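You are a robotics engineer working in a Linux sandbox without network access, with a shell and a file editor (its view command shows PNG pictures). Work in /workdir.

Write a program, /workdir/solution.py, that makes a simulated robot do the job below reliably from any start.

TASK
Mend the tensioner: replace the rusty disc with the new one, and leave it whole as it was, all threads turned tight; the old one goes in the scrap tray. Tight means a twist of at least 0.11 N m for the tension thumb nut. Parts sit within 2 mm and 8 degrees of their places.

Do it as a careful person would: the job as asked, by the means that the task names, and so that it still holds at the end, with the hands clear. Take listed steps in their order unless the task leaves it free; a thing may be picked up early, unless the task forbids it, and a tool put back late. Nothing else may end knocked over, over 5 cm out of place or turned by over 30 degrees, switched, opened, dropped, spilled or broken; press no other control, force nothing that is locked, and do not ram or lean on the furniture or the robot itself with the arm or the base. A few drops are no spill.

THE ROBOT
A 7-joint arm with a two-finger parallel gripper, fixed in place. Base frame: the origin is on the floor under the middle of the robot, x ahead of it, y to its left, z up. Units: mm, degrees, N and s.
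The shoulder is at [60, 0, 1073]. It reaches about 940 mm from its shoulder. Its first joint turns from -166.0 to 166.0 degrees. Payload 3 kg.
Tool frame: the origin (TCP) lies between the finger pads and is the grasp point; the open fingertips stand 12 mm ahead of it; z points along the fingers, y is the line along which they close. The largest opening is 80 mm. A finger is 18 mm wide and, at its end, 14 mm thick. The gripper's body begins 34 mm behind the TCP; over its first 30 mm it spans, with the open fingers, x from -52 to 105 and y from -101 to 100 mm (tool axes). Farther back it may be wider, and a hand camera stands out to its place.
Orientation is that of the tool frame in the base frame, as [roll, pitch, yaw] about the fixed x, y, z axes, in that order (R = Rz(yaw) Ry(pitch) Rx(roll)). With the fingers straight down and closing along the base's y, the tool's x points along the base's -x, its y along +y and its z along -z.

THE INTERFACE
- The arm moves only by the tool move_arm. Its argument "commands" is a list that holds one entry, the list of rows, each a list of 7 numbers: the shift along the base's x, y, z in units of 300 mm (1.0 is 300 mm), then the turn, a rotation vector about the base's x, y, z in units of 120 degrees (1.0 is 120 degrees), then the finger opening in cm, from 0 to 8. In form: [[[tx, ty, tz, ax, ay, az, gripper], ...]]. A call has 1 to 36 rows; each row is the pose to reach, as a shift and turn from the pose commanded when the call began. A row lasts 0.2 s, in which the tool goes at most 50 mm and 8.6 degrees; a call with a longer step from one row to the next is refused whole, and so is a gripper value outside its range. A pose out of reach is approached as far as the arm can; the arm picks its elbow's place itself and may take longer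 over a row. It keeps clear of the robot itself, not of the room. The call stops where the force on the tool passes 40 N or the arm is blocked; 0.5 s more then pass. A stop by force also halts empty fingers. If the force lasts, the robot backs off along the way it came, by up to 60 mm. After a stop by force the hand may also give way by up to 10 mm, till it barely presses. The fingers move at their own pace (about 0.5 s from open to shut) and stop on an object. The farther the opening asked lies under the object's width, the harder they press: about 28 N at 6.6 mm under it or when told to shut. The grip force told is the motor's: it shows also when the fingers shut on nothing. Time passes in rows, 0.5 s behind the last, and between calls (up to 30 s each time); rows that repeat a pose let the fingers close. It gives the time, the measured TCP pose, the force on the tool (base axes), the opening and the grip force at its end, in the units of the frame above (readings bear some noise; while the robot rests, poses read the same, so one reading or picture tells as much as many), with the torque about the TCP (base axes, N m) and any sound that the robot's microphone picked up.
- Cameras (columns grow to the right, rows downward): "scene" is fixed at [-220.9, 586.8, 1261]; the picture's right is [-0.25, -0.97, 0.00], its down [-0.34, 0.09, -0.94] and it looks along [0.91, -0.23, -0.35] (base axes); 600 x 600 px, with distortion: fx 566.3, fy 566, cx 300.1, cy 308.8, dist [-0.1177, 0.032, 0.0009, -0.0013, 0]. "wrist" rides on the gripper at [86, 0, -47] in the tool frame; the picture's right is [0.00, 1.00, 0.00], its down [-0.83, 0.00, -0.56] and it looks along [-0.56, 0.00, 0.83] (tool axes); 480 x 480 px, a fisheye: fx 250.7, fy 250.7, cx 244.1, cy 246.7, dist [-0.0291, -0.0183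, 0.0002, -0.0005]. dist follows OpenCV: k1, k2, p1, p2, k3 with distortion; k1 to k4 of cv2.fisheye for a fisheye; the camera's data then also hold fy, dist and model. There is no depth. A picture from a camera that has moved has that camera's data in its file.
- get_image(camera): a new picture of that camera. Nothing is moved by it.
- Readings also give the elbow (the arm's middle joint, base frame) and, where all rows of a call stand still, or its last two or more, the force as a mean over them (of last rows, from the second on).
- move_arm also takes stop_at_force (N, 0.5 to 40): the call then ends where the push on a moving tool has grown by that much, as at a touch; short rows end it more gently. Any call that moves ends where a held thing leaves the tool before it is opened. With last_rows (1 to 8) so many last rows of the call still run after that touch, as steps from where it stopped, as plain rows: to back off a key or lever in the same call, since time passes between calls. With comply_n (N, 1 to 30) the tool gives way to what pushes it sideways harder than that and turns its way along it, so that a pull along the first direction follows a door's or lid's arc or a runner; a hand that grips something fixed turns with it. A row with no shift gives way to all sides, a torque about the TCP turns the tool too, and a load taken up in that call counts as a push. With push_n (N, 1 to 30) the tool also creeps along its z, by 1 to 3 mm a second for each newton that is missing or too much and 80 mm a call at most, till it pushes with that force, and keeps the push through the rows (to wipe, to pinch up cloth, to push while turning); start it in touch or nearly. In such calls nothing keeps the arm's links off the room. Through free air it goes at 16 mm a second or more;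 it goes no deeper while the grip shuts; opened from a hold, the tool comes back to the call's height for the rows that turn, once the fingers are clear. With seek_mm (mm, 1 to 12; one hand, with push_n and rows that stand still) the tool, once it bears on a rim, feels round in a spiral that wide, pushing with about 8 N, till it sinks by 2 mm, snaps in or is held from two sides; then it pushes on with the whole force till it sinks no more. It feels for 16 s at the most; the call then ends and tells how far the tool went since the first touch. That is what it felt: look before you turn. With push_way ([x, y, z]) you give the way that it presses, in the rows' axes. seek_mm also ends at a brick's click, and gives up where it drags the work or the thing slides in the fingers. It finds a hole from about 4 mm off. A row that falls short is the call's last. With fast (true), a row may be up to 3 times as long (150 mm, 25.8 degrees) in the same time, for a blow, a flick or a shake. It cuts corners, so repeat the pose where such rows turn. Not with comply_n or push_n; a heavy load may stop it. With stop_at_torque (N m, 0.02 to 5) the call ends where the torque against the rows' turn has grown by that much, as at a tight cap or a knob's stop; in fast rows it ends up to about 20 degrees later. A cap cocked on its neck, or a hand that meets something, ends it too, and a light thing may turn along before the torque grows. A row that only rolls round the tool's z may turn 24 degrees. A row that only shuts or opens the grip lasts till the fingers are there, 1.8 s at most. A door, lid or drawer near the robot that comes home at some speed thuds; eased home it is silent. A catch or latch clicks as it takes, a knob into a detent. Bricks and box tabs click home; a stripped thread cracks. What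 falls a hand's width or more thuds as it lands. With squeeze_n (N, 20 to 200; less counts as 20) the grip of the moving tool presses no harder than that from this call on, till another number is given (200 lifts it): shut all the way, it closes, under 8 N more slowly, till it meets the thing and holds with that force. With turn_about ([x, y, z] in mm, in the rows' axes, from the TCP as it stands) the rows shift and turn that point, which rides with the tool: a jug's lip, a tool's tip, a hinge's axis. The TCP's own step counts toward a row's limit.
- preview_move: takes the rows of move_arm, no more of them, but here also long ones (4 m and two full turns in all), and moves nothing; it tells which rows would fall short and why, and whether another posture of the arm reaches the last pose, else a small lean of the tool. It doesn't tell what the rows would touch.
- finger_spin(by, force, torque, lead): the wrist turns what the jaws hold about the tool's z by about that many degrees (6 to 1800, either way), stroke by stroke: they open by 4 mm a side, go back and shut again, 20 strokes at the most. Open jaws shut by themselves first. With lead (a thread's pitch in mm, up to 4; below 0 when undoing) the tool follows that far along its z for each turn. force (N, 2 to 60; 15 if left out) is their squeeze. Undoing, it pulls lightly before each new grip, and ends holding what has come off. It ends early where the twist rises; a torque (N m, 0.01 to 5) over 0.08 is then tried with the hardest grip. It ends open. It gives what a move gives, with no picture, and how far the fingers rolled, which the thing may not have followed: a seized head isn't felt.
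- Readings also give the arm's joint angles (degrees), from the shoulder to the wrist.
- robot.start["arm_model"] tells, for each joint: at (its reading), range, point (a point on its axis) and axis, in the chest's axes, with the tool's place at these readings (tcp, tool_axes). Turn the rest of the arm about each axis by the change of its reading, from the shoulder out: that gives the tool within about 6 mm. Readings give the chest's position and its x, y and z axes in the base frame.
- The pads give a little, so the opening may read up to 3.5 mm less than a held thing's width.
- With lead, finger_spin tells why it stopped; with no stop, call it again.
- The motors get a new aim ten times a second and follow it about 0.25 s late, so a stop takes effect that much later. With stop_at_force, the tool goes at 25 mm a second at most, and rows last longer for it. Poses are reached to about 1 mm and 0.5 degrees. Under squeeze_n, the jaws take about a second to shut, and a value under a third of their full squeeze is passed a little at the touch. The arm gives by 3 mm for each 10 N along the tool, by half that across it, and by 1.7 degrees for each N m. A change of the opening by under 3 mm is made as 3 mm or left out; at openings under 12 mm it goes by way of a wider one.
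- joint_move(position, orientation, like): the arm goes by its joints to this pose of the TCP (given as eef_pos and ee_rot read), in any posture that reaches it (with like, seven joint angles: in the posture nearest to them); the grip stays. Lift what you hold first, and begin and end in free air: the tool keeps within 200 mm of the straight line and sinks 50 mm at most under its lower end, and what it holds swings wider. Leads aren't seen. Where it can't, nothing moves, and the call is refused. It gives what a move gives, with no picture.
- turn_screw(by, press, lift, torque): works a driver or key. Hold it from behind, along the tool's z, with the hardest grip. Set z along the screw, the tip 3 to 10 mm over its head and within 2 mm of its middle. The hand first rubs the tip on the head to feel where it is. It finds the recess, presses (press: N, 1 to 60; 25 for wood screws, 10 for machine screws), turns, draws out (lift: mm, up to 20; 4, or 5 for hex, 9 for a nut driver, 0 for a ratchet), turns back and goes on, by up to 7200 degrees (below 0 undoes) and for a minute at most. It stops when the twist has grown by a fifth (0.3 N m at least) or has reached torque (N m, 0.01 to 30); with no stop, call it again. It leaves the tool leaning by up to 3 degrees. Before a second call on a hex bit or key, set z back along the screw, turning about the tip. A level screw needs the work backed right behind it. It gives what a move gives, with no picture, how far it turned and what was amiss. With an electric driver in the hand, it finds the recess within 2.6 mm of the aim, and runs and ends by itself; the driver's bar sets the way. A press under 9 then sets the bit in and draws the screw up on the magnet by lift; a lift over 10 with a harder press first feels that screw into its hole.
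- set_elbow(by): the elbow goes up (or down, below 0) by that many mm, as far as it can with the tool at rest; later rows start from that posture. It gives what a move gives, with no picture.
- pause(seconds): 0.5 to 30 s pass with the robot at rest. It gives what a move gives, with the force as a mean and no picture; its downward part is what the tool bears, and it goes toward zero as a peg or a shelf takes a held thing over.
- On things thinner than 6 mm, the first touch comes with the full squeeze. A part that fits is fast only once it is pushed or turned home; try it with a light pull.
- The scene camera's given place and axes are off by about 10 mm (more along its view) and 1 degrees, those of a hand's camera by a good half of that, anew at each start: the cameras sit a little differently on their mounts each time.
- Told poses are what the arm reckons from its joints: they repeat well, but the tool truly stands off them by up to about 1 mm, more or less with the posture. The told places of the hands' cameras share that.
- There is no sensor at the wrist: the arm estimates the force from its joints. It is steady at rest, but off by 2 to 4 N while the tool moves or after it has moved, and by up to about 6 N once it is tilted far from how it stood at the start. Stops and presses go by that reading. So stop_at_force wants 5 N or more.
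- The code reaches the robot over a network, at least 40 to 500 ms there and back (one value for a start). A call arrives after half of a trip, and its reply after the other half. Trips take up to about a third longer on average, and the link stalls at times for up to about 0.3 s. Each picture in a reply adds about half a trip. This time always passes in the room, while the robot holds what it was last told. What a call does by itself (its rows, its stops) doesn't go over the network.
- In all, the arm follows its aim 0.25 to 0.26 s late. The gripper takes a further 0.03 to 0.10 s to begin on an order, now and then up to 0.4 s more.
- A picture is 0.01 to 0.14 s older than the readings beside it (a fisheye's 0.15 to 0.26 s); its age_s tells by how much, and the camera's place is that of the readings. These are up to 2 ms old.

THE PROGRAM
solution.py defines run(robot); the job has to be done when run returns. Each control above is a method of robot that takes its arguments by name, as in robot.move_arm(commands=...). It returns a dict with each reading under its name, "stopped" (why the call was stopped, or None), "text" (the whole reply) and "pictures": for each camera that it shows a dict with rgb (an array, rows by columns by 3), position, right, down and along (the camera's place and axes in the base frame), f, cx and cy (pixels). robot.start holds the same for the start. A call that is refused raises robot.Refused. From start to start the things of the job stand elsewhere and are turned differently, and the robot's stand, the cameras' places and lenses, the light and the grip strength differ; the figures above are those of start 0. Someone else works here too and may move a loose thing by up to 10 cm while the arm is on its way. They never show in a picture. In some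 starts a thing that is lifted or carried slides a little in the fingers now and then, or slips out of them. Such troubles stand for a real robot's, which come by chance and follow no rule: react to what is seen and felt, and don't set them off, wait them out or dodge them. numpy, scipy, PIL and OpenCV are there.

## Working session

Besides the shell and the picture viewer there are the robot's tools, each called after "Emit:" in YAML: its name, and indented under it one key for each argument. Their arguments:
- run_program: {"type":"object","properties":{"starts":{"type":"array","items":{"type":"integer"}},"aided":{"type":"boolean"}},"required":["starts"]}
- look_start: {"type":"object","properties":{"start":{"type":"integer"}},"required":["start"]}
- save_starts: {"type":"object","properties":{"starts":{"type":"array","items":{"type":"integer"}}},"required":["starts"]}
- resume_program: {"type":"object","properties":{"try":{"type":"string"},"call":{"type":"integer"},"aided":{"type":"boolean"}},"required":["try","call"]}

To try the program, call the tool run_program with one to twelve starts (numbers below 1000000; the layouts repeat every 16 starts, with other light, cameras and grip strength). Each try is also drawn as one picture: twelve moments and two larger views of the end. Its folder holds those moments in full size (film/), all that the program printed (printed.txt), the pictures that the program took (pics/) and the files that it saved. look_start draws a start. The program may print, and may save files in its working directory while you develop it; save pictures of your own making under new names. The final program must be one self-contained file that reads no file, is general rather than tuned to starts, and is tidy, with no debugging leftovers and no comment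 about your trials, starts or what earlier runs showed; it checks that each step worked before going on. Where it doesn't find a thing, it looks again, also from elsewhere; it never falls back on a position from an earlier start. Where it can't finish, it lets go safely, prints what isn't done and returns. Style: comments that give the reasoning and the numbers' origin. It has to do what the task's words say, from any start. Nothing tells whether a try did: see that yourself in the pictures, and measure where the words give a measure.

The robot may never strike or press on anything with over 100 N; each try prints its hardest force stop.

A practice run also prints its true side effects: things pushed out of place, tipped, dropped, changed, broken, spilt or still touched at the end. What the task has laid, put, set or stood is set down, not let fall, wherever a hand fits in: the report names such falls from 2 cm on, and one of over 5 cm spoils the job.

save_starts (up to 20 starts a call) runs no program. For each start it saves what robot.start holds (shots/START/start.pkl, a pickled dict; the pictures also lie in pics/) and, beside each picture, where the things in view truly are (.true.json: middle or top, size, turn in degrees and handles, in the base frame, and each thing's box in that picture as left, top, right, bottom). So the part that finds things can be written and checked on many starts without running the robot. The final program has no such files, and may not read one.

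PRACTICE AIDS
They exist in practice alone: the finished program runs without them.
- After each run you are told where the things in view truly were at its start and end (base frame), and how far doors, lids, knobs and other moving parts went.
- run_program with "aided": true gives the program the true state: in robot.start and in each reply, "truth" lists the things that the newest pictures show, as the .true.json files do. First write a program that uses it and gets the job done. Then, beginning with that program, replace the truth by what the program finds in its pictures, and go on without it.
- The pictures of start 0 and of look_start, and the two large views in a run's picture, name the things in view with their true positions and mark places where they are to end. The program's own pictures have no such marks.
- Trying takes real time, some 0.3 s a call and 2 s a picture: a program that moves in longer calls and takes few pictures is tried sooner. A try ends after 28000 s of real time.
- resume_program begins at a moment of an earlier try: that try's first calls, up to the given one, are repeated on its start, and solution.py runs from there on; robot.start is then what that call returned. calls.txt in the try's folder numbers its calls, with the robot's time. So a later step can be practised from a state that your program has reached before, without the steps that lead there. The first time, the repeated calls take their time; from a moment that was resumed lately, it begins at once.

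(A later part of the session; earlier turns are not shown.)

```bash
cd /workdir; wc -l dev/core.py dev/core_039.py
```

```text
  1202 dev/core.py
  1189 dev/core_039.py
  2391 total
```

```bash
cd /workdir; sed -n 1,420p dev/core.py
```

```text
"""Mend the thread tensioner: swap its rusty disc for the new one.

From the foot up, the post carries the rusty disc, a good disc, the release
washer, the spring and the thumb nut.  The nut is spun off, the good parts are
set aside on the bench, the rusty disc is laid in the scrap tray, and the stack
is rebuilt on the new disc and tightened.

Things are found by fitting their outlines to the hand camera's pictures.  That
camera's mount is off by up to 15 mm, so it is first calibrated on the tensioner.
Units: mm, degrees, N.  A pose is (x, y, z of the thing's foot, yaw).
"""
from dataclasses import dataclass
from itertools import chain

import cv2
import numpy as np
from scipy.ndimage import distance_transform_edt, gaussian_filter1d
from scipy.optimize import least_squares
from scipy.spatial import ConvexHull
from scipy.spatial.transform import Rotation

UP = np.array([0.0, 0.0, 1.0])

# The robot, from its description.
SHOULDER = np.array([60.0, 0.0, 1073.0])
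FINGERTIP = 12.0                # ahead of the TCP
PALM = 34.0                     # behind the TCP
LENS = np.array([86.0, 0.0, -47.0])     # the hand camera, in tool axes
# The hand's underside in tool axes, as flats of (x from, x to, half width, distance behind the TCP):
# palm, upper body, the box on its back, the camera, its strut, the wrist.
HAND = [(-20, 20, 101, PALM), (-32, 32, 101, 70), (-52, -31, 18, 35),
        (68, 106, 15, 30), (20, 68, 6, 60), (-52, 62, 70, 107)]
FIRM = 60.0                     # N; above the jaws' full force, but any limit makes them close gently
TOUCH = 7.0                     # N; the force estimate wanders by up to 5 N

# Heights above the bench, measured on the tensioner and its surroundings.
BENCH = 820.0                   # above the floor; nominal, until the nut has been touched
POST_TIP = 107.0
NUT_TOP = 111.0
THREAD_START = 102.0            # the nut's foot, where its thread takes hold
PITCH = 1.0
TRAY_FLOOR = 4.0
LEVELS = np.array([0.0, 12.0, 20.0, 24.5])  # bench, pegboard, a peg's collar, the block's base
CRUISE = 140.0                  # for the TCP: a held part clears the post by 15 mm
CLOSE_UP = 83.0                 # for the TCP: the palm clears the nut by 6 mm
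SURVEY = 335.0                  # for the TCP: the fingers clear the standing leaflet by 55 mm
BLOCK_SIZE, TRAY_INSIDE = np.array([90.0, 80.0]), np.array([101.0, 81.0])

# Colours as (log R/G, log B/G), which shade leaves alone.  All but the first are
# differences from the bench's wood, so a camera's colour cast drops out, too.
WOOD_TONE = np.array([0.25, -0.37])
WOOD, GREEN, RED = (0.0, 0.0), (-0.72, 0.2), (0.7, 0.35)
GREY, YELLOW, RUST = (-0.23, 0.34), (0.0, -0.6), (0.3, 0.02)
PALETTE = [WOOD, GREEN, RED, GREY, YELLOW, RUST]
BLEED = 1.2                     # pixels that a colour edge shifts by, per unit of log brightness across it

# A part that has tipped over is gripped with the hand leaning one way, and let go with it leaning the other.
# The camera, and the box on the hand's back, then come within a few mm of the bench.
LEAN_IN, LEAN_OUT = -21.0, 54.0

PLAY = 12.0                     # how much wider than a part the jaws open to go around it
TRIES = 4


class Stuck(Exception):
    """The job can't go on."""


class Slipped(Exception):
    """The part has left the jaws."""


class Cramped(Exception):
    """The part lies too close to something to be recognised or gripped."""


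class Blocked(Stuck):
    """The arm has met something on its way, or the end of its reach."""


# ---------------------------------------------------------------- shapes

def unit(vectors):
    return vectors / np.maximum(np.linalg.norm(vectors, axis=-1, keepdims=True), 1e-9)


def apart(a, b):
    """Distance as seen from above."""
    return np.linalg.norm(a[..., :2] - b[..., :2], axis=-1)


def wrapped(angle, period=360.0):
    return (angle + period / 2) % period - period / 2


def spun(points, yaw):
    c, s = np.cos(np.radians(yaw)), np.sin(np.radians(yaw))
    return points @ np.array([[c, s, 0], [-s, c, 0], [0, 0, 1]])


def placed(points, pose):
    return spun(points, pose[3]) + pose[:3]


def outside(points, pose, size):
    """How far points lie outside a rectangle; below zero inside it."""
    return (np.abs(spun(points[..., :3] - pose[:3], -pose[3])[..., :2]) - size / 2).max(-1)


def turned(*profile):
    """Points of a round thing, from pairs of radius and height."""
    a = np.linspace(0, 2 * np.pi, 48, endpoint=False)
    return np.concatenate([np.c_[r * np.cos(a), r * np.sin(a), np.full(48, z)] for r, z in profile])


def slab(length, width, *profile):
    """Points of a box with round corners, from pairs of corner radius and height."""
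    points = turned(*profile)
    core = np.array([length, width, 0]) / 2 - max(r for r, _ in profile) * (1 - UP)
    return points + np.sign(spun(points, 1)) * core


@dataclass(eq=False)
class Shape:
    """How a convex thing looks."""
    points: np.ndarray
    colour: tuple
    dark: float = 0.0           # how much its being darker than its surroundings counts
    lowest: float = -np.inf     # its outline is too faint to use below this height

    @property
    def height(self):
        return self.points[:, 2].max()


@dataclass(eq=False)
class Part:
    name: str
    shapes: dict                # by its tilt in each way that it can lie; 0 is as it sits in the stack
    width: float                # as the jaws read it
    seat: float                 # its foot in the stack, above the bench
    bite: float                 # fingertips above its foot, so that they miss the part below


def resting(points, colour, dark, tilts):
    """A part's shapes, with its top tipped towards x, and the point under its middle as their foot."""
    shapes = {}
    for tilt in tilts:
        tipped = Rotation.from_euler('y', tilt, degrees=True).apply(points)
        low, high = tipped.min(0), tipped.max(0)
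        shapes[tilt] = Shape(tipped - [(low[0] + high[0]) / 2, 0, low[2]], colour, dark)
    return shapes


BLOCK = Shape(slab(*BLOCK_SIZE, (3, 0), (3, 21.5), (2.6, 23), (1.5, 24.1), (0.1, 24.5)), GREEN, lowest=20)
TRAY = Shape(slab(109, 89, (5.3, 2), (7, 22)), RED)
DOME_UP, HOLLOW_UP = turned((16.1, 1.5), (9, 5)), turned((16.3, 5))

NUT = Part('thumb nut', resting(turned((5, 0), (12.7, 3), (12.7, 13.3), (11, 15)), GREY, 0.6, (0, 90, 180)),
           24.4, 96, 1.5)
SPRING = Part('spring', resting(turned((9.6, 0), (9.6, 1.5), (5.8, 18)), GREY, 0.2, (0, 102, 180)), 18.5, 78, 1.0)
WASHER = Part('washer', resting(turned((12.1, 0), (12.1, 6)), YELLOW, 0, (0, 90)), 22.4, 72, 1.0)
DISC = Part('good disc', {0: Shape(HOLLOW_UP, GREY), 180: Shape(DOME_UP, GREY)}, 29.6, 67, 0.7)
RUSTY = Part('rusty disc', {0: Shape(DOME_UP, RUST, 0.3), 180: Shape(HOLLOW_UP, RUST, 0.3)}, 29.6, 62, -0.3)
NEW = Part('new disc', {0: Shape(DOME_UP, GREY), 180: Shape(HOLLOW_UP, GREY)}, 29.6, 62, -0.3)
PARTS = [NUT, SPRING, WASHER, DISC, RUSTY, NEW]
NUT_ON_POST = Shape(NUT.shapes[0].points + NUT.seat * UP, GREY, 0.6)
TENSIONER = [BLOCK, NUT_ON_POST]


# ---------------------------------------------------------------- seeing

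class View:
    """A picture and its camera.  Its tones are the two colour ratios, and log R for brightness."""

    def __init__(self, picture, wood=WOOD_TONE, mount=np.zeros(6)):
        self.camera = picture
        smooth = cv2.GaussianBlur(picture['rgb'].astype(np.float32), (0, 0), 0.6)
        r, g, b = cv2.split(np.log(smooth + 6))     # the offset keeps the grain of black areas down
        self.tones = np.dstack([r - g - wood[0], b - g - wood[1], r]).astype(np.float32)
        self.fisheye = picture.get('model') == 'fisheye'
        self.remount(mount)

    def remount(self, mount):
        """Correct the told place by a shift and a turn in the camera's own axes."""
        told = np.array([self.camera[axis] for axis in ('right', 'down', 'along')])
        self.eye = self.camera['position'] + mount[:3] @ told
        self.axes = cv2.Rodrigues(np.radians(mount[3:]))[0] @ told

    def project(self, points):
        camera, k = self.camera, self.camera['dist']
        x, y, z = np.moveaxis((points - self.eye) @ self.axes.T, -1, 0)
        off_axis = np.maximum(np.hypot(x, y), 1e-9)
        if self.fisheye:
            angle = np.arctan2(off_axis, z)
            scale = angle * np.polyval([k[3], k[2], k[1], k[0], 1], angle ** 2) / off_axis
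        else:                   # only for rough searches, so the tangential terms don't matter
            slope = off_axis / np.maximum(z, 1e-3)
            scale = slope * np.polyval([k[1], k[0], 1], np.minimum(slope, 1) ** 2) / off_axis
        return np.stack([camera['f'] * x * scale + camera['cx'], camera['fy'] * y * scale + camera['cy']], -1)

    def read(self, pixels):
        u, v = np.moveaxis(np.clip(pixels, -9, 9999).astype(np.float32), -1, 0)
        return cv2.remap(self.tones, np.atleast_2d(u), np.atleast_2d(v), cv2.INTER_LINEAR).reshape(*u.shape, 3)

    def shows(self, pixels):
        inside = np.all((pixels >= 0) & (pixels <= np.array(self.tones.shape[1::-1]) - 1), axis=-1)
        if self.fisheye:        # the lens's circle ends at 1 rad, and the hand fills the picture's lower end
            ray = (pixels - [self.camera['cx'], self.camera['cy']]) / self.camera['f']
            inside &= (np.linalg.norm(ray, axis=-1) < 1) & (ray[..., 1] < 0.17)
        return inside

    def outline(self, shape, pose, count):
        """Evenly spread points of the shape that lie on its outline from here."""
        rays = placed(shape.points, pose) - self.eye
        ahead = unit(rays.mean(0))
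        across = unit(np.cross(ahead, self.axes[1]))
        flat = np.c_[rays @ across, rays @ np.cross(ahead, across)] / (rays @ ahead)[:, None]
        corners = ConvexHull(flat).vertices
        loop = np.r_[corners, corners[0]]
        run = np.r_[0, np.cumsum(np.linalg.norm(np.diff(flat[loop], axis=0), axis=1))]
        stations = np.linspace(0, run[-1], count, endpoint=False)
        return np.stack([np.interp(stations, run, c) for c in shape.points[loop].T], -1)

    def edges(self, shape, pose, reach):
        """Search `reach` pixels across the outline for the step from the shape's colour to what is behind it.

        Returns the outline's points, the pixels found, the outward normals, and how many points were tried.
        """
        points = self.outline(shape, pose, 72)
        pixels = self.project(placed(points, pose))
        normals = unit(np.roll(pixels, -1, 0) - np.roll(pixels, 1, 0))[:, ::-1] * [1, -1]
        normals *= np.sign(np.sum(normals * (pixels - pixels.mean(0))))
        offsets = np.arange(-reach - 2, reach + 2.1, 0.2)
        profiles = self.read(pixels[:, None] + offsets[:, None] * normals[:, None])
        behind = profiles[:, -6:, :2].mean(1)
        contrast = unit(np.c_[shape.colour - behind, np.full(len(points), -shape.dark)])
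        likeness = np.einsum('nsk,nk->ns', profiles, contrast)
        fall = -5 * gaussian_filter1d(likeness, 3, axis=1, order=1)[:, 10:-10]      # per pixel
        steepest = fall.argmax(1)
        tried = points[:, 2] > shape.lowest
        # True edges fall by 0.1 to 0.3 a pixel, the grain of the picture by under 0.04.
        good = tried & (fall.max(1) > 0.05) & (steepest > 0) & (steepest < fall.shape[1] - 1)
        # In a blurred edge the brighter side's colour prevails, and eats into the darker side.
        light = profiles @ [-0.5, 0, 1]
        step = np.take_along_axis(light[:, 20:] - light[:, :-20], steepest[:, None], 1)
        found = pixels + (offsets[10 + steepest, None] + BLEED * (1 - shape.dark) * step) * normals
        return points[good], found[good], normals[good], tried.sum()


def fit(views, shapes, pose, loose, mount=None, reaches=(9, 5, 2.5)):
    """Move the shapes' common pose till their outlines lie on the edges in all views.

    `loose` marks the pose's entries that may change.  Given a `mount`, the camera's is fitted as well.
    Returns the pose, the mount and the share of the outline that matches in the worst view.
    """
    state = np.r_[pose, np.zeros(6) if mount is None else mount]
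    free = np.r_[loose, [mount is not None] * 6].astype(bool)

    def misses(matches):
        return [np.sum((view.project(placed(points, state[:4])) - found) * normals, 1)
                for view, points, found, normals, _ in matches]

    def residuals(values, matches):
        state[free] = values
        if mount is not None:
            for view in views:
                view.remount(state[4:])
        # The mount's usual error, 10 mm and 1 degree, holds what the views leave open.
        return np.concatenate(misses(matches) + [state[4:7] / 20, state[7:] / 2])

    for reach in reaches:
        residuals(state[free], [])
        matches = [(view, *view.edges(shape, state[:4], reach)) for view in views for shape in shapes]
        best = least_squares(residuals, state[free], loss='cauchy', f_scale=reach / 4, max_nfev=12, args=(matches,))
        residuals(best.x, [])
        if np.abs(state[:3] - pose[:3]).max() > 60:     # too few edges to hold it: the fit has run away
            return np.array(pose), state[4:], 0.0
    shares = [np.sum(np.abs(miss) < 1.2) / max(match[4], 1) for miss, match in zip(misses(matches), matches)]
    return state[:4], state[4:], np.reshape(shares, (len(views), -1)).mean(1).min()


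class Plan:
    """A view redrawn from straight above, on the level plane through `pose` and along its axes."""

    def __init__(self, view, pose, half=440, cell=2.0):
        self.pose, self.half, self.cell = np.array(pose), half, cell
        x, y = np.meshgrid(*[np.arange(-half, half + cell / 2, cell)] * 2)
        self.points = placed(np.dstack([x, y, 0 * x]), self.pose)
        pixels = view.project(self.points)
        self.seen = view.shows(pixels)
        self.tones = view.read(pixels)[..., :2]
        self.nearest = np.linalg.norm(self.tones[:, :, None] - np.array(PALETTE), axis=-1).argmin(-1)

    def having(self, colour):
        return self.seen & (self.nearest == PALETTE.index(colour))

    def morphed(self, mask, operation, size):
        kernel = np.ones((2 * int(size / self.cell / 2) + 1,) * 2, np.uint8)
        return cv2.morphologyEx(mask.astype(np.uint8), operation, kernel) > 0

    def patches(self, colour, least, most):
        """Patches of a colour and area, as (pose of the box around it, share of wood in its surroundings)."""
        mask = self.morphed(self.having(colour), cv2.MORPH_OPEN, 6)     # drops the fringes between other colours
        count, labels, stats, _ = cv2.connectedComponentsWithStats(mask.astype(np.uint8))
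        found = []
        for label in range(1, count):
            if least < stats[label, cv2.CC_STAT_AREA] * self.cell ** 2 < most:
                patch = labels == label
                middle, sides, yaw = cv2.minAreaRect(self.points[patch][:, :2].astype(np.float32))
                around = self.morphed(patch, cv2.MORPH_DILATE, 50) & ~patch
                pose = np.r_[middle, self.pose[2], yaw + 90 * (sides[1] > sides[0])]
                found.append((pose, self.having(WOOD)[around].mean()))
        return found

    def gaps(self, mask):
        """Distance to the mask, below zero inside it."""
        return (distance_transform_edt(~mask) - distance_transform_edt(mask)) * self.cell

    def value(self, layer, points):
        cells = (spun(points - self.pose[:3], -self.pose[3])[..., :2] + self.half) / self.cell
        cells = np.clip(np.round(cells).astype(int), 0, len(layer) - 1)
        return layer[cells[..., 1], cells[..., 0]]

    def bare(self):
        """Plain bench.  The pegboard is wooden, too, but 0.1 deeper in colour."""
        tones = cv2.GaussianBlur(self.tones, (0, 0), 4 / self.cell)
        return self.having(WOOD) & (tones @ [0.5, -0.87] < 0.055)

    def bench(self):
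        """All behind the bench's front edge, which is the wood's longest border towards the robot."""
        wood = self.morphed(self.seen & (np.linalg.norm(self.tones, axis=-1) < 0.1), cv2.MORPH_OPEN, 20)
        _, labels, stats, _ = cv2.connectedComponentsWithStats(wood.astype(np.uint8))
        wood = self.points[labels == 1 + stats[1:, cv2.CC_STAT_AREA].argmax()][:, :2].astype(np.float32)
        corners = cv2.approxPolyDP(cv2.convexHull(wood), 5, True)[:, 0]
        outward = (np.roll(corners, -1, 0) - corners)[:, ::-1] * [1, -1]
        front = np.argmax(outward @ (SHOULDER - self.pose[:3])[:2])
        return (self.points[..., :2] - corners[front]) @ outward[front] < 0

    def tall(self, tray):
        """What the hand must stay away from: big things on the bench but block and tray."""
        low = self.having(WOOD) | (self.having(GREEN) & (apart(self.points, self.pose) < 90))
        low |= self.having(RED) & (outside(self.points, tray, TRAY_INSIDE) < 16)
        return self.morphed(self.seen & self.bench() & ~low, cv2.MORPH_OPEN, 50)


def find_box(view, shape, around, half=440):
    """Poses of the things in view that have the colour and size of the block or the tray, likeliest first."""
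    plan = Plan(view, np.r_[around[:2], around[2] + shape.height, 0], half, 3.0)
    area = np.prod(np.ptp(shape.points[:, :2], axis=0))
    patches = sorted(plan.patches(shape.colour, 0.4 * area, 3.5 * area), key=lambda patch: -patch[1])
    # The leaflet's drawings of the block have white paper around them, not wood.
    return [pose - np.r_[shape.height * UP, 0] for pose, wood in patches if wood > 0.2]


def sight_box(view, shapes, around, any_height=False, yaw=None):
    """The pose of the block or the tray, wherever it shows, or None.  Further shapes stand on the first."""
    loose = [1, 1, any_height, 1]
    for rough in find_box(view, shapes[0], around):
        # The rough outline doesn't tell the long side from the short one, and a wide search may catch a neighbour.
        poses = [fit([view], shapes[:1], np.r_[rough[:3], guess], loose, reaches=(reach, reach / 2, 4))[0]
                 for guess in ([rough[3], rough[3] + 90] if yaw is None else [yaw]) for reach in (14, 6)]
        pose, _, match = max((fit([view], shapes, pose, loose, reaches=(6, 4, 2.5)) for pose in poses),
                             key=lambda result: result[2])
        if match > 0.5:
            return pose
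    return None


def rough_mount(views, sightings):
    """The block's pose and the camera's mount, as far as its shift goes.

    Each view alone puts the block off by that shift, which turns with the hand.
    """
    rows = np.concatenate([np.c_[np.eye(3, 2), -view.axes.T] for view in views])
    seen = np.concatenate([pose[:3] - BENCH * UP for pose in sightings])
    found = np.linalg.lstsq(rows, seen, rcond=0.05)[0]
    return np.r_[found[:2], BENCH, sightings[-1][3]], np.r_[found[2:], 0, 0, 0]


@dataclass(eq=False)
class Guess:
    """One way that a part may lie.  On its side, the pose's yaw is where its top points."""
    part: Part
    tilt: int
    pose: np.ndarray
    match: float = 0.0

    def refine(self, views, reaches, along='xy'):
        loose = [axis in along for axis in 'xyz'] + [0 < self.tilt < 180]
        self.pose, _, self.match = fit(views, [self.part.shapes[self.tilt]], self.pose, loose, reaches=reaches)
        return self.match

    def shading_agrees(self, view):
        """Outlines don't tell the two faces of a steel disc or of the nut apart, but the light on them does."""
        def light(height, radii):
            rings = turned(*[(radius, height) for radius in radii]).reshape(-1, 48, 3)
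            return view.read(view.project(rings + self.pose[:3]))[..., 2]

        if self.part in (DISC, NEW):    # the hollow's hub and rim make rings (0.2 and more; the dome under 0.1)
            rings = light(4, np.arange(6, 12.1, 0.5))
            hollow = np.median(np.abs(rings[6:] - 2 * rings[3:-3] + rings[:-6]).mean(0)) > 0.14
            return hollow == (self.part.shapes[self.tilt].points is HOLLOW_UP)
        if self.part is NUT and self.tilt != 90:    # its underside is a cone (0.2; the flat top is even to 0.06)
            return (light(14, (7, 8, 9)).mean(0).std() > 0.12) == (self.tilt == 180)
        return True


def guesses_at(part, spot):
    return [Guess(part, tilt, np.r_[spot[:3], yaw])
            for tilt in part.shapes for yaw in (range(0, 360, 60) if 0 < tilt < 180 else [0])]


# ---------------------------------------------------------------- moving

def pointing_down(yaw, lean=0.0):
    """At yaw 0 the tool's x, the camera's side, lies along the base's x.  A lean raises that side."""
    return Rotation.from_euler('xyz', [180, -lean, yaw], degrees=True)
```

```bash
cd /workdir; sed -n 420,820p dev/core.py
```

```text
def reach_at(height):
    """Radius that the TCP reaches, fingers down: the wrist, 207 above and 88 behind it, reaches 719."""
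    return 88 + np.sqrt(719 ** 2 - (height + 207 - SHOULDER[2]) ** 2) - 4


def within_reach(point):
    shrink = min(1, reach_at(point[2]) / apart(point, SHOULDER))
    return np.r_[SHOULDER[:2] + shrink * (point - SHOULDER)[:2], point[2]]


def hand_points(opening):
    """Points at most 5 mm apart on the hand's underside, in tool axes."""
    flats = [(x0, x1, -half, half, -behind) for x0, x1, half, behind in HAND]
    for side in 1, -1:          # a finger is 18 wide and 14 thick at its tip, and thicker farther up
        flats += [(-9, 9, side * opening / 2, side * (opening / 2 + thick), z) for thick, z in ((14, 12), (24, -12))]
    return np.array([(x, y, z) for x0, x1, y0, y1, z in flats
                     for x in np.linspace(x0, x1, int(abs(x1 - x0) / 5) + 2)
                     for y in np.linspace(y0, y1, int(abs(y1 - y0) / 5) + 2)])


def depth(lean):
    """How far below the TCP the leaning hand reaches."""
    return -pointing_down(0, lean).apply(hand_points(0))[:, 2].min()


class Arm:
    """Moves to absolute poses, and notices when a held part is gone."""

    def __init__(self, robot):
        self.robot = robot
        self.wrist_range = robot.start['arm_model']['range'][6]
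        self.opening = min(robot.start['gripper_width'], 80)
        self.held, self.lean = None, 0.0
        self.note(robot.start)

    def note(self, reply, tracked=False):
        """Take in a reply; tells whether the tool is at its `aim`, the commanded pose that rows count from."""
        self.reply = reply
        self.position = np.array(reply['eef_pos'], float)
        self.yaw = reply['ee_rot'][2]
        self.width = reply['gripper_width']
        facing = Rotation.from_euler('xyz', reply['ee_rot'], degrees=True)
        arrived = tracked and not reply['stopped']
        if arrived:
            shift, turn = self.position - self.aim, facing * self.facing.inv()
            arrived = np.linalg.norm(shift) < 3.5 and np.degrees(turn.magnitude()) < 2.5
        if arrived:             # the aim isn't told; readings, good to 1 mm, just keep it from drifting
            self.aim, self.facing = self.aim + 0.2 * shift, turn ** 0.2 * self.facing
        else:                   # a call that ends early leaves the aim where the tool is
            self.aim, self.facing = self.position, facing
        if self.held and self.width < self.opening + 1.5:
            self.held = None
            raise Slipped
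        return arrived

    def send(self, rows, **options):
        rows = [[*map(float, row), self.opening / 10] for row in rows]
        return self.robot.move_arm(commands=[rows], **options)

    def turn_to(self, yaw):
        """The turn to this yaw that the last joint has room for."""
        turn = wrapped(yaw - self.yaw)
        joint = self.reply['joint angles'][6] - turn
        low, high = self.wrist_range
        return turn + 360 * (joint > high) - 360 * (joint < low)

    def move(self, *way, yaw=None, lean=None, step=None, guard=None):
        """Go through the points of `way`, turning to `yaw` and `lean`, or till a force of `guard` is met.

        Tells whether it got to the end.
        """
        step = step or (20 if self.held else 35)        # mm a row; a part that slips at speed would tumble away
        points = [self.aim]
        for target in way:
            count = int(np.ceil(np.linalg.norm(target - points[-1]) / step))
            # The arm lags by a row, so a repeated row keeps it from cutting the corner.
            points += list(np.linspace(points[-1], target, count + 1)[1:]) + [target] * (not guard)
        points = [self.aim] + [within_reach(point) for point in points[1:]]
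        yaw_now = self.yaw if yaw is None else yaw - self.turn_to(yaw)
        turn = 0 if yaw is None else yaw - yaw_now
        lean_now, self.lean = -self.reply['ee_rot'][1], self.lean if lean is None else lean
        count = max(len(points) - 1, int(np.ceil(np.hypot(turn, self.lean - lean_now) / 7)), 1)
        shares = np.arange(1, count + 1) / count
        stations = np.stack([np.interp(shares, np.linspace(0, 1, len(points)), c) for c in np.transpose(points)], -1)
        # A call takes 36 rows, and its rotation vectors must stay under half a turn.
        for rows in np.array_split(np.arange(count), max(np.ceil(count / 36), np.ceil(abs(turn) / 172))):
            facings = [pointing_down(yaw_now + turn * share, lean_now + (self.lean - lean_now) * share)
                       for share in shares[rows]]
            turns = [(facing * self.facing.inv()).as_rotvec(degrees=True) for facing in facings]
            reply = self.send(np.c_[(stations[rows] - self.aim) / 300, np.array(turns) / 120],
                              **({'stop_at_force': guard} if guard else {}))
            self.aim, self.facing = stations[rows[-1]], facings[-1]
            if not self.note(reply, tracked=True):
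                return False
        return True

    def go(self, *way, **options):
        """A move through free air.  A near miss, as after a push has shifted the aim, is made up for."""
        if not self.move(*way, **options):
            if self.reply['stopped'] or not self.move(*way[-1:], guard=2 * TOUCH, **options):
                raise Blocked("the arm can't get through")

    def feel_down(self, target, step, expected=-np.inf):
        """Go down till something is touched.  The force is noisy, so a touch above `expected` must repeat itself."""
        last = np.inf
        while not self.move(target, step=step, guard=TOUCH) and expected < self.position[2] < last - 1:
            last, step = self.position[2], min(step, 2)

    def squeeze(self, force):
        self.note(self.send(np.zeros((3, 6)), squeeze_n=force), tracked=True)

    def open(self, opening):
        self.held, self.opening = None, min(opening, 80)
        self.squeeze(FIRM)

    def grip(self, part):
        """Close on a part; tells whether the width is the part's."""
        # 7 mm under the width gives the full force, yet the jaws can't clamp the post if the part slips out.
        self.open(max(part.width - 7, 12.2))
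        if abs(self.width - part.width) < 1.8:
            self.held = part
        return self.held is part

    def push(self, shift=np.zeros(3), **options):
        """Keep pressing down lightly, on the spot or through a shift."""
        shifts = np.linspace(np.zeros(3), shift, 5 + int(np.linalg.norm(shift) / 3))
        self.note(self.send(np.c_[shifts / 300, 0 * shifts], push_n=5, **options))

    def spin(self, by, **options):
        """Turn the nut; returns how far the fingers rolled."""
        self.held = None
        self.note(self.robot.finger_spin(by=by, lead=PITCH * np.sign(by), **options))
        self.opening = self.width
        return abs(self.reply['fingers rolled'])

    def picture(self):
        self.robot.pause(seconds=0.5)       # a picture is up to 0.26 s old, and must show the arm at rest
        return self.robot.get_image(camera='wrist')['pictures']['wrist']


# ---------------------------------------------------------------- the job

class Job:
    def __init__(self, robot):
        self.robot = robot
        self.arm = Arm(robot)
        self.wood, self.mount = WOOD_TONE, np.zeros(6)
        self.block = self.tray = None   # poses; the block's z is the bench's
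        self.yaw = None                 # the hand's: square to the block, the camera towards the robot
        self.plan = self.to_clutter = self.to_tall = None
        self.lies = {}                  # where each part that is off the post was last seen
        self.bumps = []                 # where fingertips have met something that isn't on the map
        self.nut_foot, self.nut_threaded = NUT.seat, True
        self.hang = FINGERTIP           # from the TCP down to the held part's foot

    def steps(self):
        yield 'find the tensioner', self.find_tensioner
        yield 'find the new disc and the scrap tray', self.find_supplies
        for part in NUT, SPRING, WASHER, DISC:
            yield f'take off the {part.name}', lambda part=part: self.bring(part, self.set_aside)
        yield 'lay the rusty disc in the scrap tray', self.scrap
        for part in NEW, DISC, WASHER, SPRING:
            yield f'fit the {part.name}', lambda part=part: self.bring(part, self.thread_on)
        yield 'screw the thumb nut on tight', self.screw_on

    # -- looking

    def look(self):
        return View(self.arm.picture(), self.wood, self.mount)

    def over(self, spot, height):
        return np.r_[spot[:2], self.block[2] + height]

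    def ahead(self, along, left):
        """A shift in the hand's working directions: away from the robot, and to its left."""
        return spun(np.array([-along, -left, 0.0]), self.yaw)

    def rise(self, height):
        self.arm.go(np.r_[self.arm.aim[:2], max(height, self.arm.aim[2])], lean=0)

    def look_down_on(self, spot, yaw):
        """A picture from above everything.  The camera leans forward, so the hand stands 60 mm short."""
        height = BENCH + SURVEY
        self.rise(height)
        self.arm.go(np.r_[spot[:2], height] + spun(np.array([60.0, 0, 0]), yaw), yaw=yaw)
        return self.look()

    def come_down(self):
        """From above everything to cruising height, over the post, where there is room for the hand."""
        self.arm.go(self.over(self.block, SURVEY), self.over(self.block, CRUISE))

    def sight_block(self):
        """Find the block roughly: where the first pictures suggest, else all along the arm's reach."""
        views = [View(picture) for picture in self.robot.start['pictures'].values()]
        floor_plan = np.r_[SHOULDER[:2], BENCH]
        spots = [pose for view in views for pose in find_box(view, BLOCK, floor_plan, 900)
                 if 300 < apart(pose, SHOULDER) < 900]
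        spots += [floor_plan + spun(np.array([650.0, 0, 0]), bearing) for bearing in (0, 35, 70, 100, -35, -70)]
        for spot in spots:
            yaw = 180 + np.degrees(np.arctan2(*(spot[:3] - SHOULDER)[1::-1]))
            view = self.look_down_on(spot, yaw)
            pose = sight_box(view, TENSIONER, np.r_[spot[:2], BENCH], any_height=True)
            if pose is not None:
                bearing = 180 + np.degrees(np.arctan2(*(pose[:3] - SHOULDER)[1::-1]))
                self.yaw = bearing + wrapped(pose[3] - bearing, 90)
                around = view.read(view.project(turned((70, 0), (85, 0), (100, 0)) + pose[:3]))[:, :2]
                wood = around[np.linalg.norm(around, axis=1) < 0.2]
                self.wood = self.wood + (np.median(wood, axis=0) if len(wood) else 0)
                self.block = np.r_[pose[:2], BENCH, pose[3]]
                return View(view.camera, self.wood)
        raise Stuck('no tensioner in sight')

    def calibrate(self):
        """Fit the camera's mount on block and nut: turns about the post fix its axis, shifts the camera's aim."""
        self.mount = np.zeros(6)
        views, sightings = [self.sight_block()], []
        for left, height, turn in ((0, 210, 0), (0, 210, 170), (0, CRUISE, 170), (0, CRUISE, 85),
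                                   (0, CRUISE, -85), (70, 200, 0), (0, CRUISE, 0)):
            self.arm.go(self.over(self.block, height) + self.ahead(0, left), yaw=self.yaw + turn)
            views.append(self.look())
            sightings.append(sight_box(views[-1], [BLOCK], self.block, any_height=True, yaw=self.block[3]))
            if sightings[-1] is None or apart(sightings[-1], self.block) > 45:     # more than the mount explains
                return False
            if len(sightings) > 1:
                self.block, mount = rough_mount(views[1:], sightings)
        self.block, mount, match = fit(views, [BLOCK], self.block, [1, 1, 0, 1], mount, (12, 6, 3))
        if match < 0.4:
            return False        # the views disagree: the block has been moved meanwhile
        # Pictures can't tell a high bench from a low camera, but a touch can.
        self.block[2] = self.touch_nut() - NUT_TOP
        self.block, self.mount, match = fit(views, TENSIONER, self.block, [1, 1, 0, 1], mount, (6, 4, 2.5))
        return match > 0.3 and abs(self.block[2] - BENCH) < 10

    def find_tensioner(self):
        if not any(self.calibrate() for _ in range(TRIES)):
            raise Stuck("the pictures don't agree on the tensioner's place")

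    def touch_nut(self):
        """The height of the nut's top, felt with the shut fingertips."""
        self.arm.open(0)
        self.arm.go(self.over(self.block, NUT_TOP + FINGERTIP + 12))
        self.arm.feel_down(self.over(self.block, NUT_TOP + FINGERTIP - 14), 1.5)
        top = self.arm.position[2] - FINGERTIP
        self.rise(self.block[2] + CRUISE)
        self.arm.open(NUT.width + 15)
        return top

    def refit(self, view, shape, pose):
        """The block's or the tray's pose in a new view: near the last one, or wherever else it shows."""
        if pose is not None:
            near, _, match = fit([view], [shape], pose, [1, 1, 0, 1])
            if match > 0.6:
                return near
        return sight_box(view, [shape], self.block)

    def survey(self):
        """Map the bench afresh."""
        for along, left in (0, 0), (0, 150), (0, -150):
            view = self.look_down_on(self.block[:3] + self.ahead(along, left), self.yaw)
            block, tray = self.refit(view, BLOCK, self.block), self.refit(view, TRAY, self.tray)
            if block is not None and tray is not None:
                self.block, self.tray = block, tray
                self.plan = Plan(view, block)
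                self.to_clutter = self.plan.gaps(~self.plan.bare())
                self.to_tall = self.plan.gaps(self.plan.tall(tray))
                self.come_down()
                return view
        raise Stuck('the tensioner or the scrap tray is out of sight')

    def find_supplies(self):
        """Nothing is taken apart before the spare has been seen."""
        self.survey()
        self.lies[NEW] = self.block[:3]
        if not self.locate(NEW):
            raise Stuck('no new disc in sight')

    def hover_over_post(self):
        """Come to rest right over the post.  The block stands loose, so its place is taken anew each time."""
        for _ in range(TRIES):
            self.travel(self.block, CRUISE)
            block = self.refit(self.look(), BLOCK, self.block)
            if block is None or apart(block, self.block) > 10:
                self.survey()
                continue
            self.block = block
            if apart(block, self.arm.position) < 4:
                return
        raise Stuck("the tensioner's place can't be fixed")

    def inspect(self, part, spot):
        """Look at a spot from above and from near by; returns how the part lies there, if it does."""
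        yaw = self.viewing_yaw(part, spot)
        if apart(spot, SHOULDER) > reach_at(spot[2] + FINGERTIP) or self.room(part, spot + CRUISE * UP, yaw) < -2:
            return None
        beyond = spot - spun(np.array([70.0, 0, 0]), yaw)      # the hand there has its camera over the spot
        self.travel(beyond if self.room(part, beyond + CRUISE * UP, yaw) > 3 else spot, CRUISE, yaw)
        views, scores = [self.look()], {}
        for guess in guesses_at(part, spot):
            guess.refine(views, (12, 6))
            at_spot = guess.pose
            if guess.refine(views, (6, 3), 'xyz') > 0.5 and -25 < guess.pose[2] - self.block[2] < 40:
                scores[guess] = guess.match + 0.1 * (guess.tilt == 0)
                guess.pose = (guess.pose + at_spot) / 2     # its size alone gives the height only to 15 mm
        if not scores:
            return None
        self.travel(max(scores, key=scores.get).pose, CLOSE_UP, yaw)
        views.append(self.look())
        for guess in scores:
            guess.refine(views[1:], (14, 7), 'z')
            scores[guess] += guess.refine(views, (7, 4, 2.5), 'xyz')
            # Two views give the height to 1 mm, enough to tell what the part rests on.
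            levels = self.block[2] + (np.array([TRAY_FLOOR]) if self.in_tray(guess.pose) else LEVELS)
            level = levels[np.abs(levels - guess.pose[2]).argmin()]
            if abs(level - guess.pose[2]) < 4:
                guess.pose[2] = level
            scores[guess] += guess.refine(views[1:], (6, 2.5))
        # The three matches of a true guess add up to 2.4 or more, if nothing hides the part.
        return max((guess for guess, score in scores.items() if guess.match > 0.65 and (score > 2.2 or not guess.tilt)
                    and guess.shading_agrees(views[1])), key=scores.get, default=None)

    def sightings(self, part, least_match=0.6):
        """Spots that look like the part in views from high up, those nearest to its last place first."""
        last = self.lies[part]
        for along, left in (0, 0), (0, 150), (0, -150), (130, 0), (0, 300):
            view = self.look_down_on(last + self.ahead(along, left), self.yaw)
            plan = Plan(view, self.block + np.r_[8 * UP, 0], cell=1.5)
            # In the plan, the post and what it carries lie stretched out away from the camera.
            post = [self.over(self.block, height) - view.eye for height in range(10, int(NUT_TOP), 10)]
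            taken = [view.eye + ray * (plan.pose[2] - view.eye[2]) / ray[2] for ray in post]
            taken += [spot for other, spot in self.lies.items() if other is not part]
            spots = [pose for pose, _ in plan.patches(part.shapes[0].colour, 100, 1600)
                     if min(apart(pose, other) for other in taken) > 20]
            for spot in sorted(spots, key=lambda spot: apart(spot, last)):
                best = max(guesses_at(part, spot), key=lambda guess: guess.refine([view], (5, 3, 2)))
                if best.match > least_match:
                    self.come_down()
                    yield best.pose[:3] if best.match > 0.7 else spot[:3]
                    self.travel(self.block, CRUISE)

    def locate(self, part):
        """Find a part that is off the post, and end with the hand above it."""
        last = [self.lies[part]] if apart(self.lies[part], self.block) > 25 else []
        for spot in chain(last, self.sightings(part)):
            found = self.inspect(part, spot)
            if found:
                self.lies[part] = found.pose[:3]
                return found
        return None

    # -- planning

    def columns(self, part, points):
        """All things but this part, each as an upright column: the points' distance from its side, and its top."""
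        from_post = apart(points, self.block)
        columns = [(self.plan.value(self.to_tall, points) / 2.5, np.inf),       # marked down, as the map is rough
                   (from_post - 7, POST_TIP),       # fattened, or it would pass between the hand's points
                   (from_post - 17, RUSTY.seat),    # the boss under the stack
                   (outside(points, self.block, BLOCK_SIZE), BLOCK.height),
                   (np.abs(outside(points, self.tray, TRAY_INSIDE + 4)) - 2, TRAY.height)]
        for other in set(PARTS) - {part}:
            foot = self.lies.get(other, self.over(self.block, other.seat))
            top = foot[2] - self.block[2] + other.shapes[0].height
            columns.append((apart(points, foot) - other.width / 2 - 2, top))
        return columns + [(apart(points, bump) - 5, bump[2] - self.block[2]) for bump in self.bumps]

    def clearance(self, part, points):
        heights = points[..., 2] - self.block[2]
        return np.min([np.maximum(side, heights - top) for side, top in self.columns(part, points)], 0)

    def room(self, part, feet, yaw, lean=0.0, play=PLAY):
        """The hand's clearance, with the open fingers around a part on these feet."""
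        hand = depth(lean) * UP + pointing_down(yaw, lean).apply(hand_points(part.width + play))
        return self.clearance(part, feet[..., None, :3] + hand).min(-1)

    def in_tray(self, points, margin=0.0):
        return outside(points, self.tray, TRAY_INSIDE) < -margin

    def on_base(self, points, margin=0.0):
        return outside(points, self.block, BLOCK_SIZE) < -margin

    def ground_under(self, spot):
        return self.over(spot, BLOCK.height * self.on_base(spot) + TRAY_FLOOR * self.in_tray(spot))

    def yaws(self):
        return self.yaw + np.arange(-90, 166, 15.0)

    def ease(self, part, feet, yaw, play=PLAY):
        """How good a yaw is: 7 mm of room are plenty, and turning far from the working yaw costs accuracy."""
        return np.minimum(self.room(part, feet, yaw, play=play), 7) - 0.012 * abs(yaw - self.yaw)

    def viewing_yaw(self, part, foot):
        """A yaw with room to hover over the part and a clear line of sight; if possible, good for gripping, too."""
        tcp = self.over(foot, CLOSE_UP)

        def merit(yaw):
            sight = np.linspace(self.ground_under(foot), tcp + pointing_down(yaw).apply(LENS), 20)[4:]
            free = min(self.clearance(part, sight).min(), self.room(part, tcp - FINGERTIP * UP, yaw), 7)
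            return 3 * free + self.ease(part, foot, yaw)

        return max(self.yaws(), key=merit)
```

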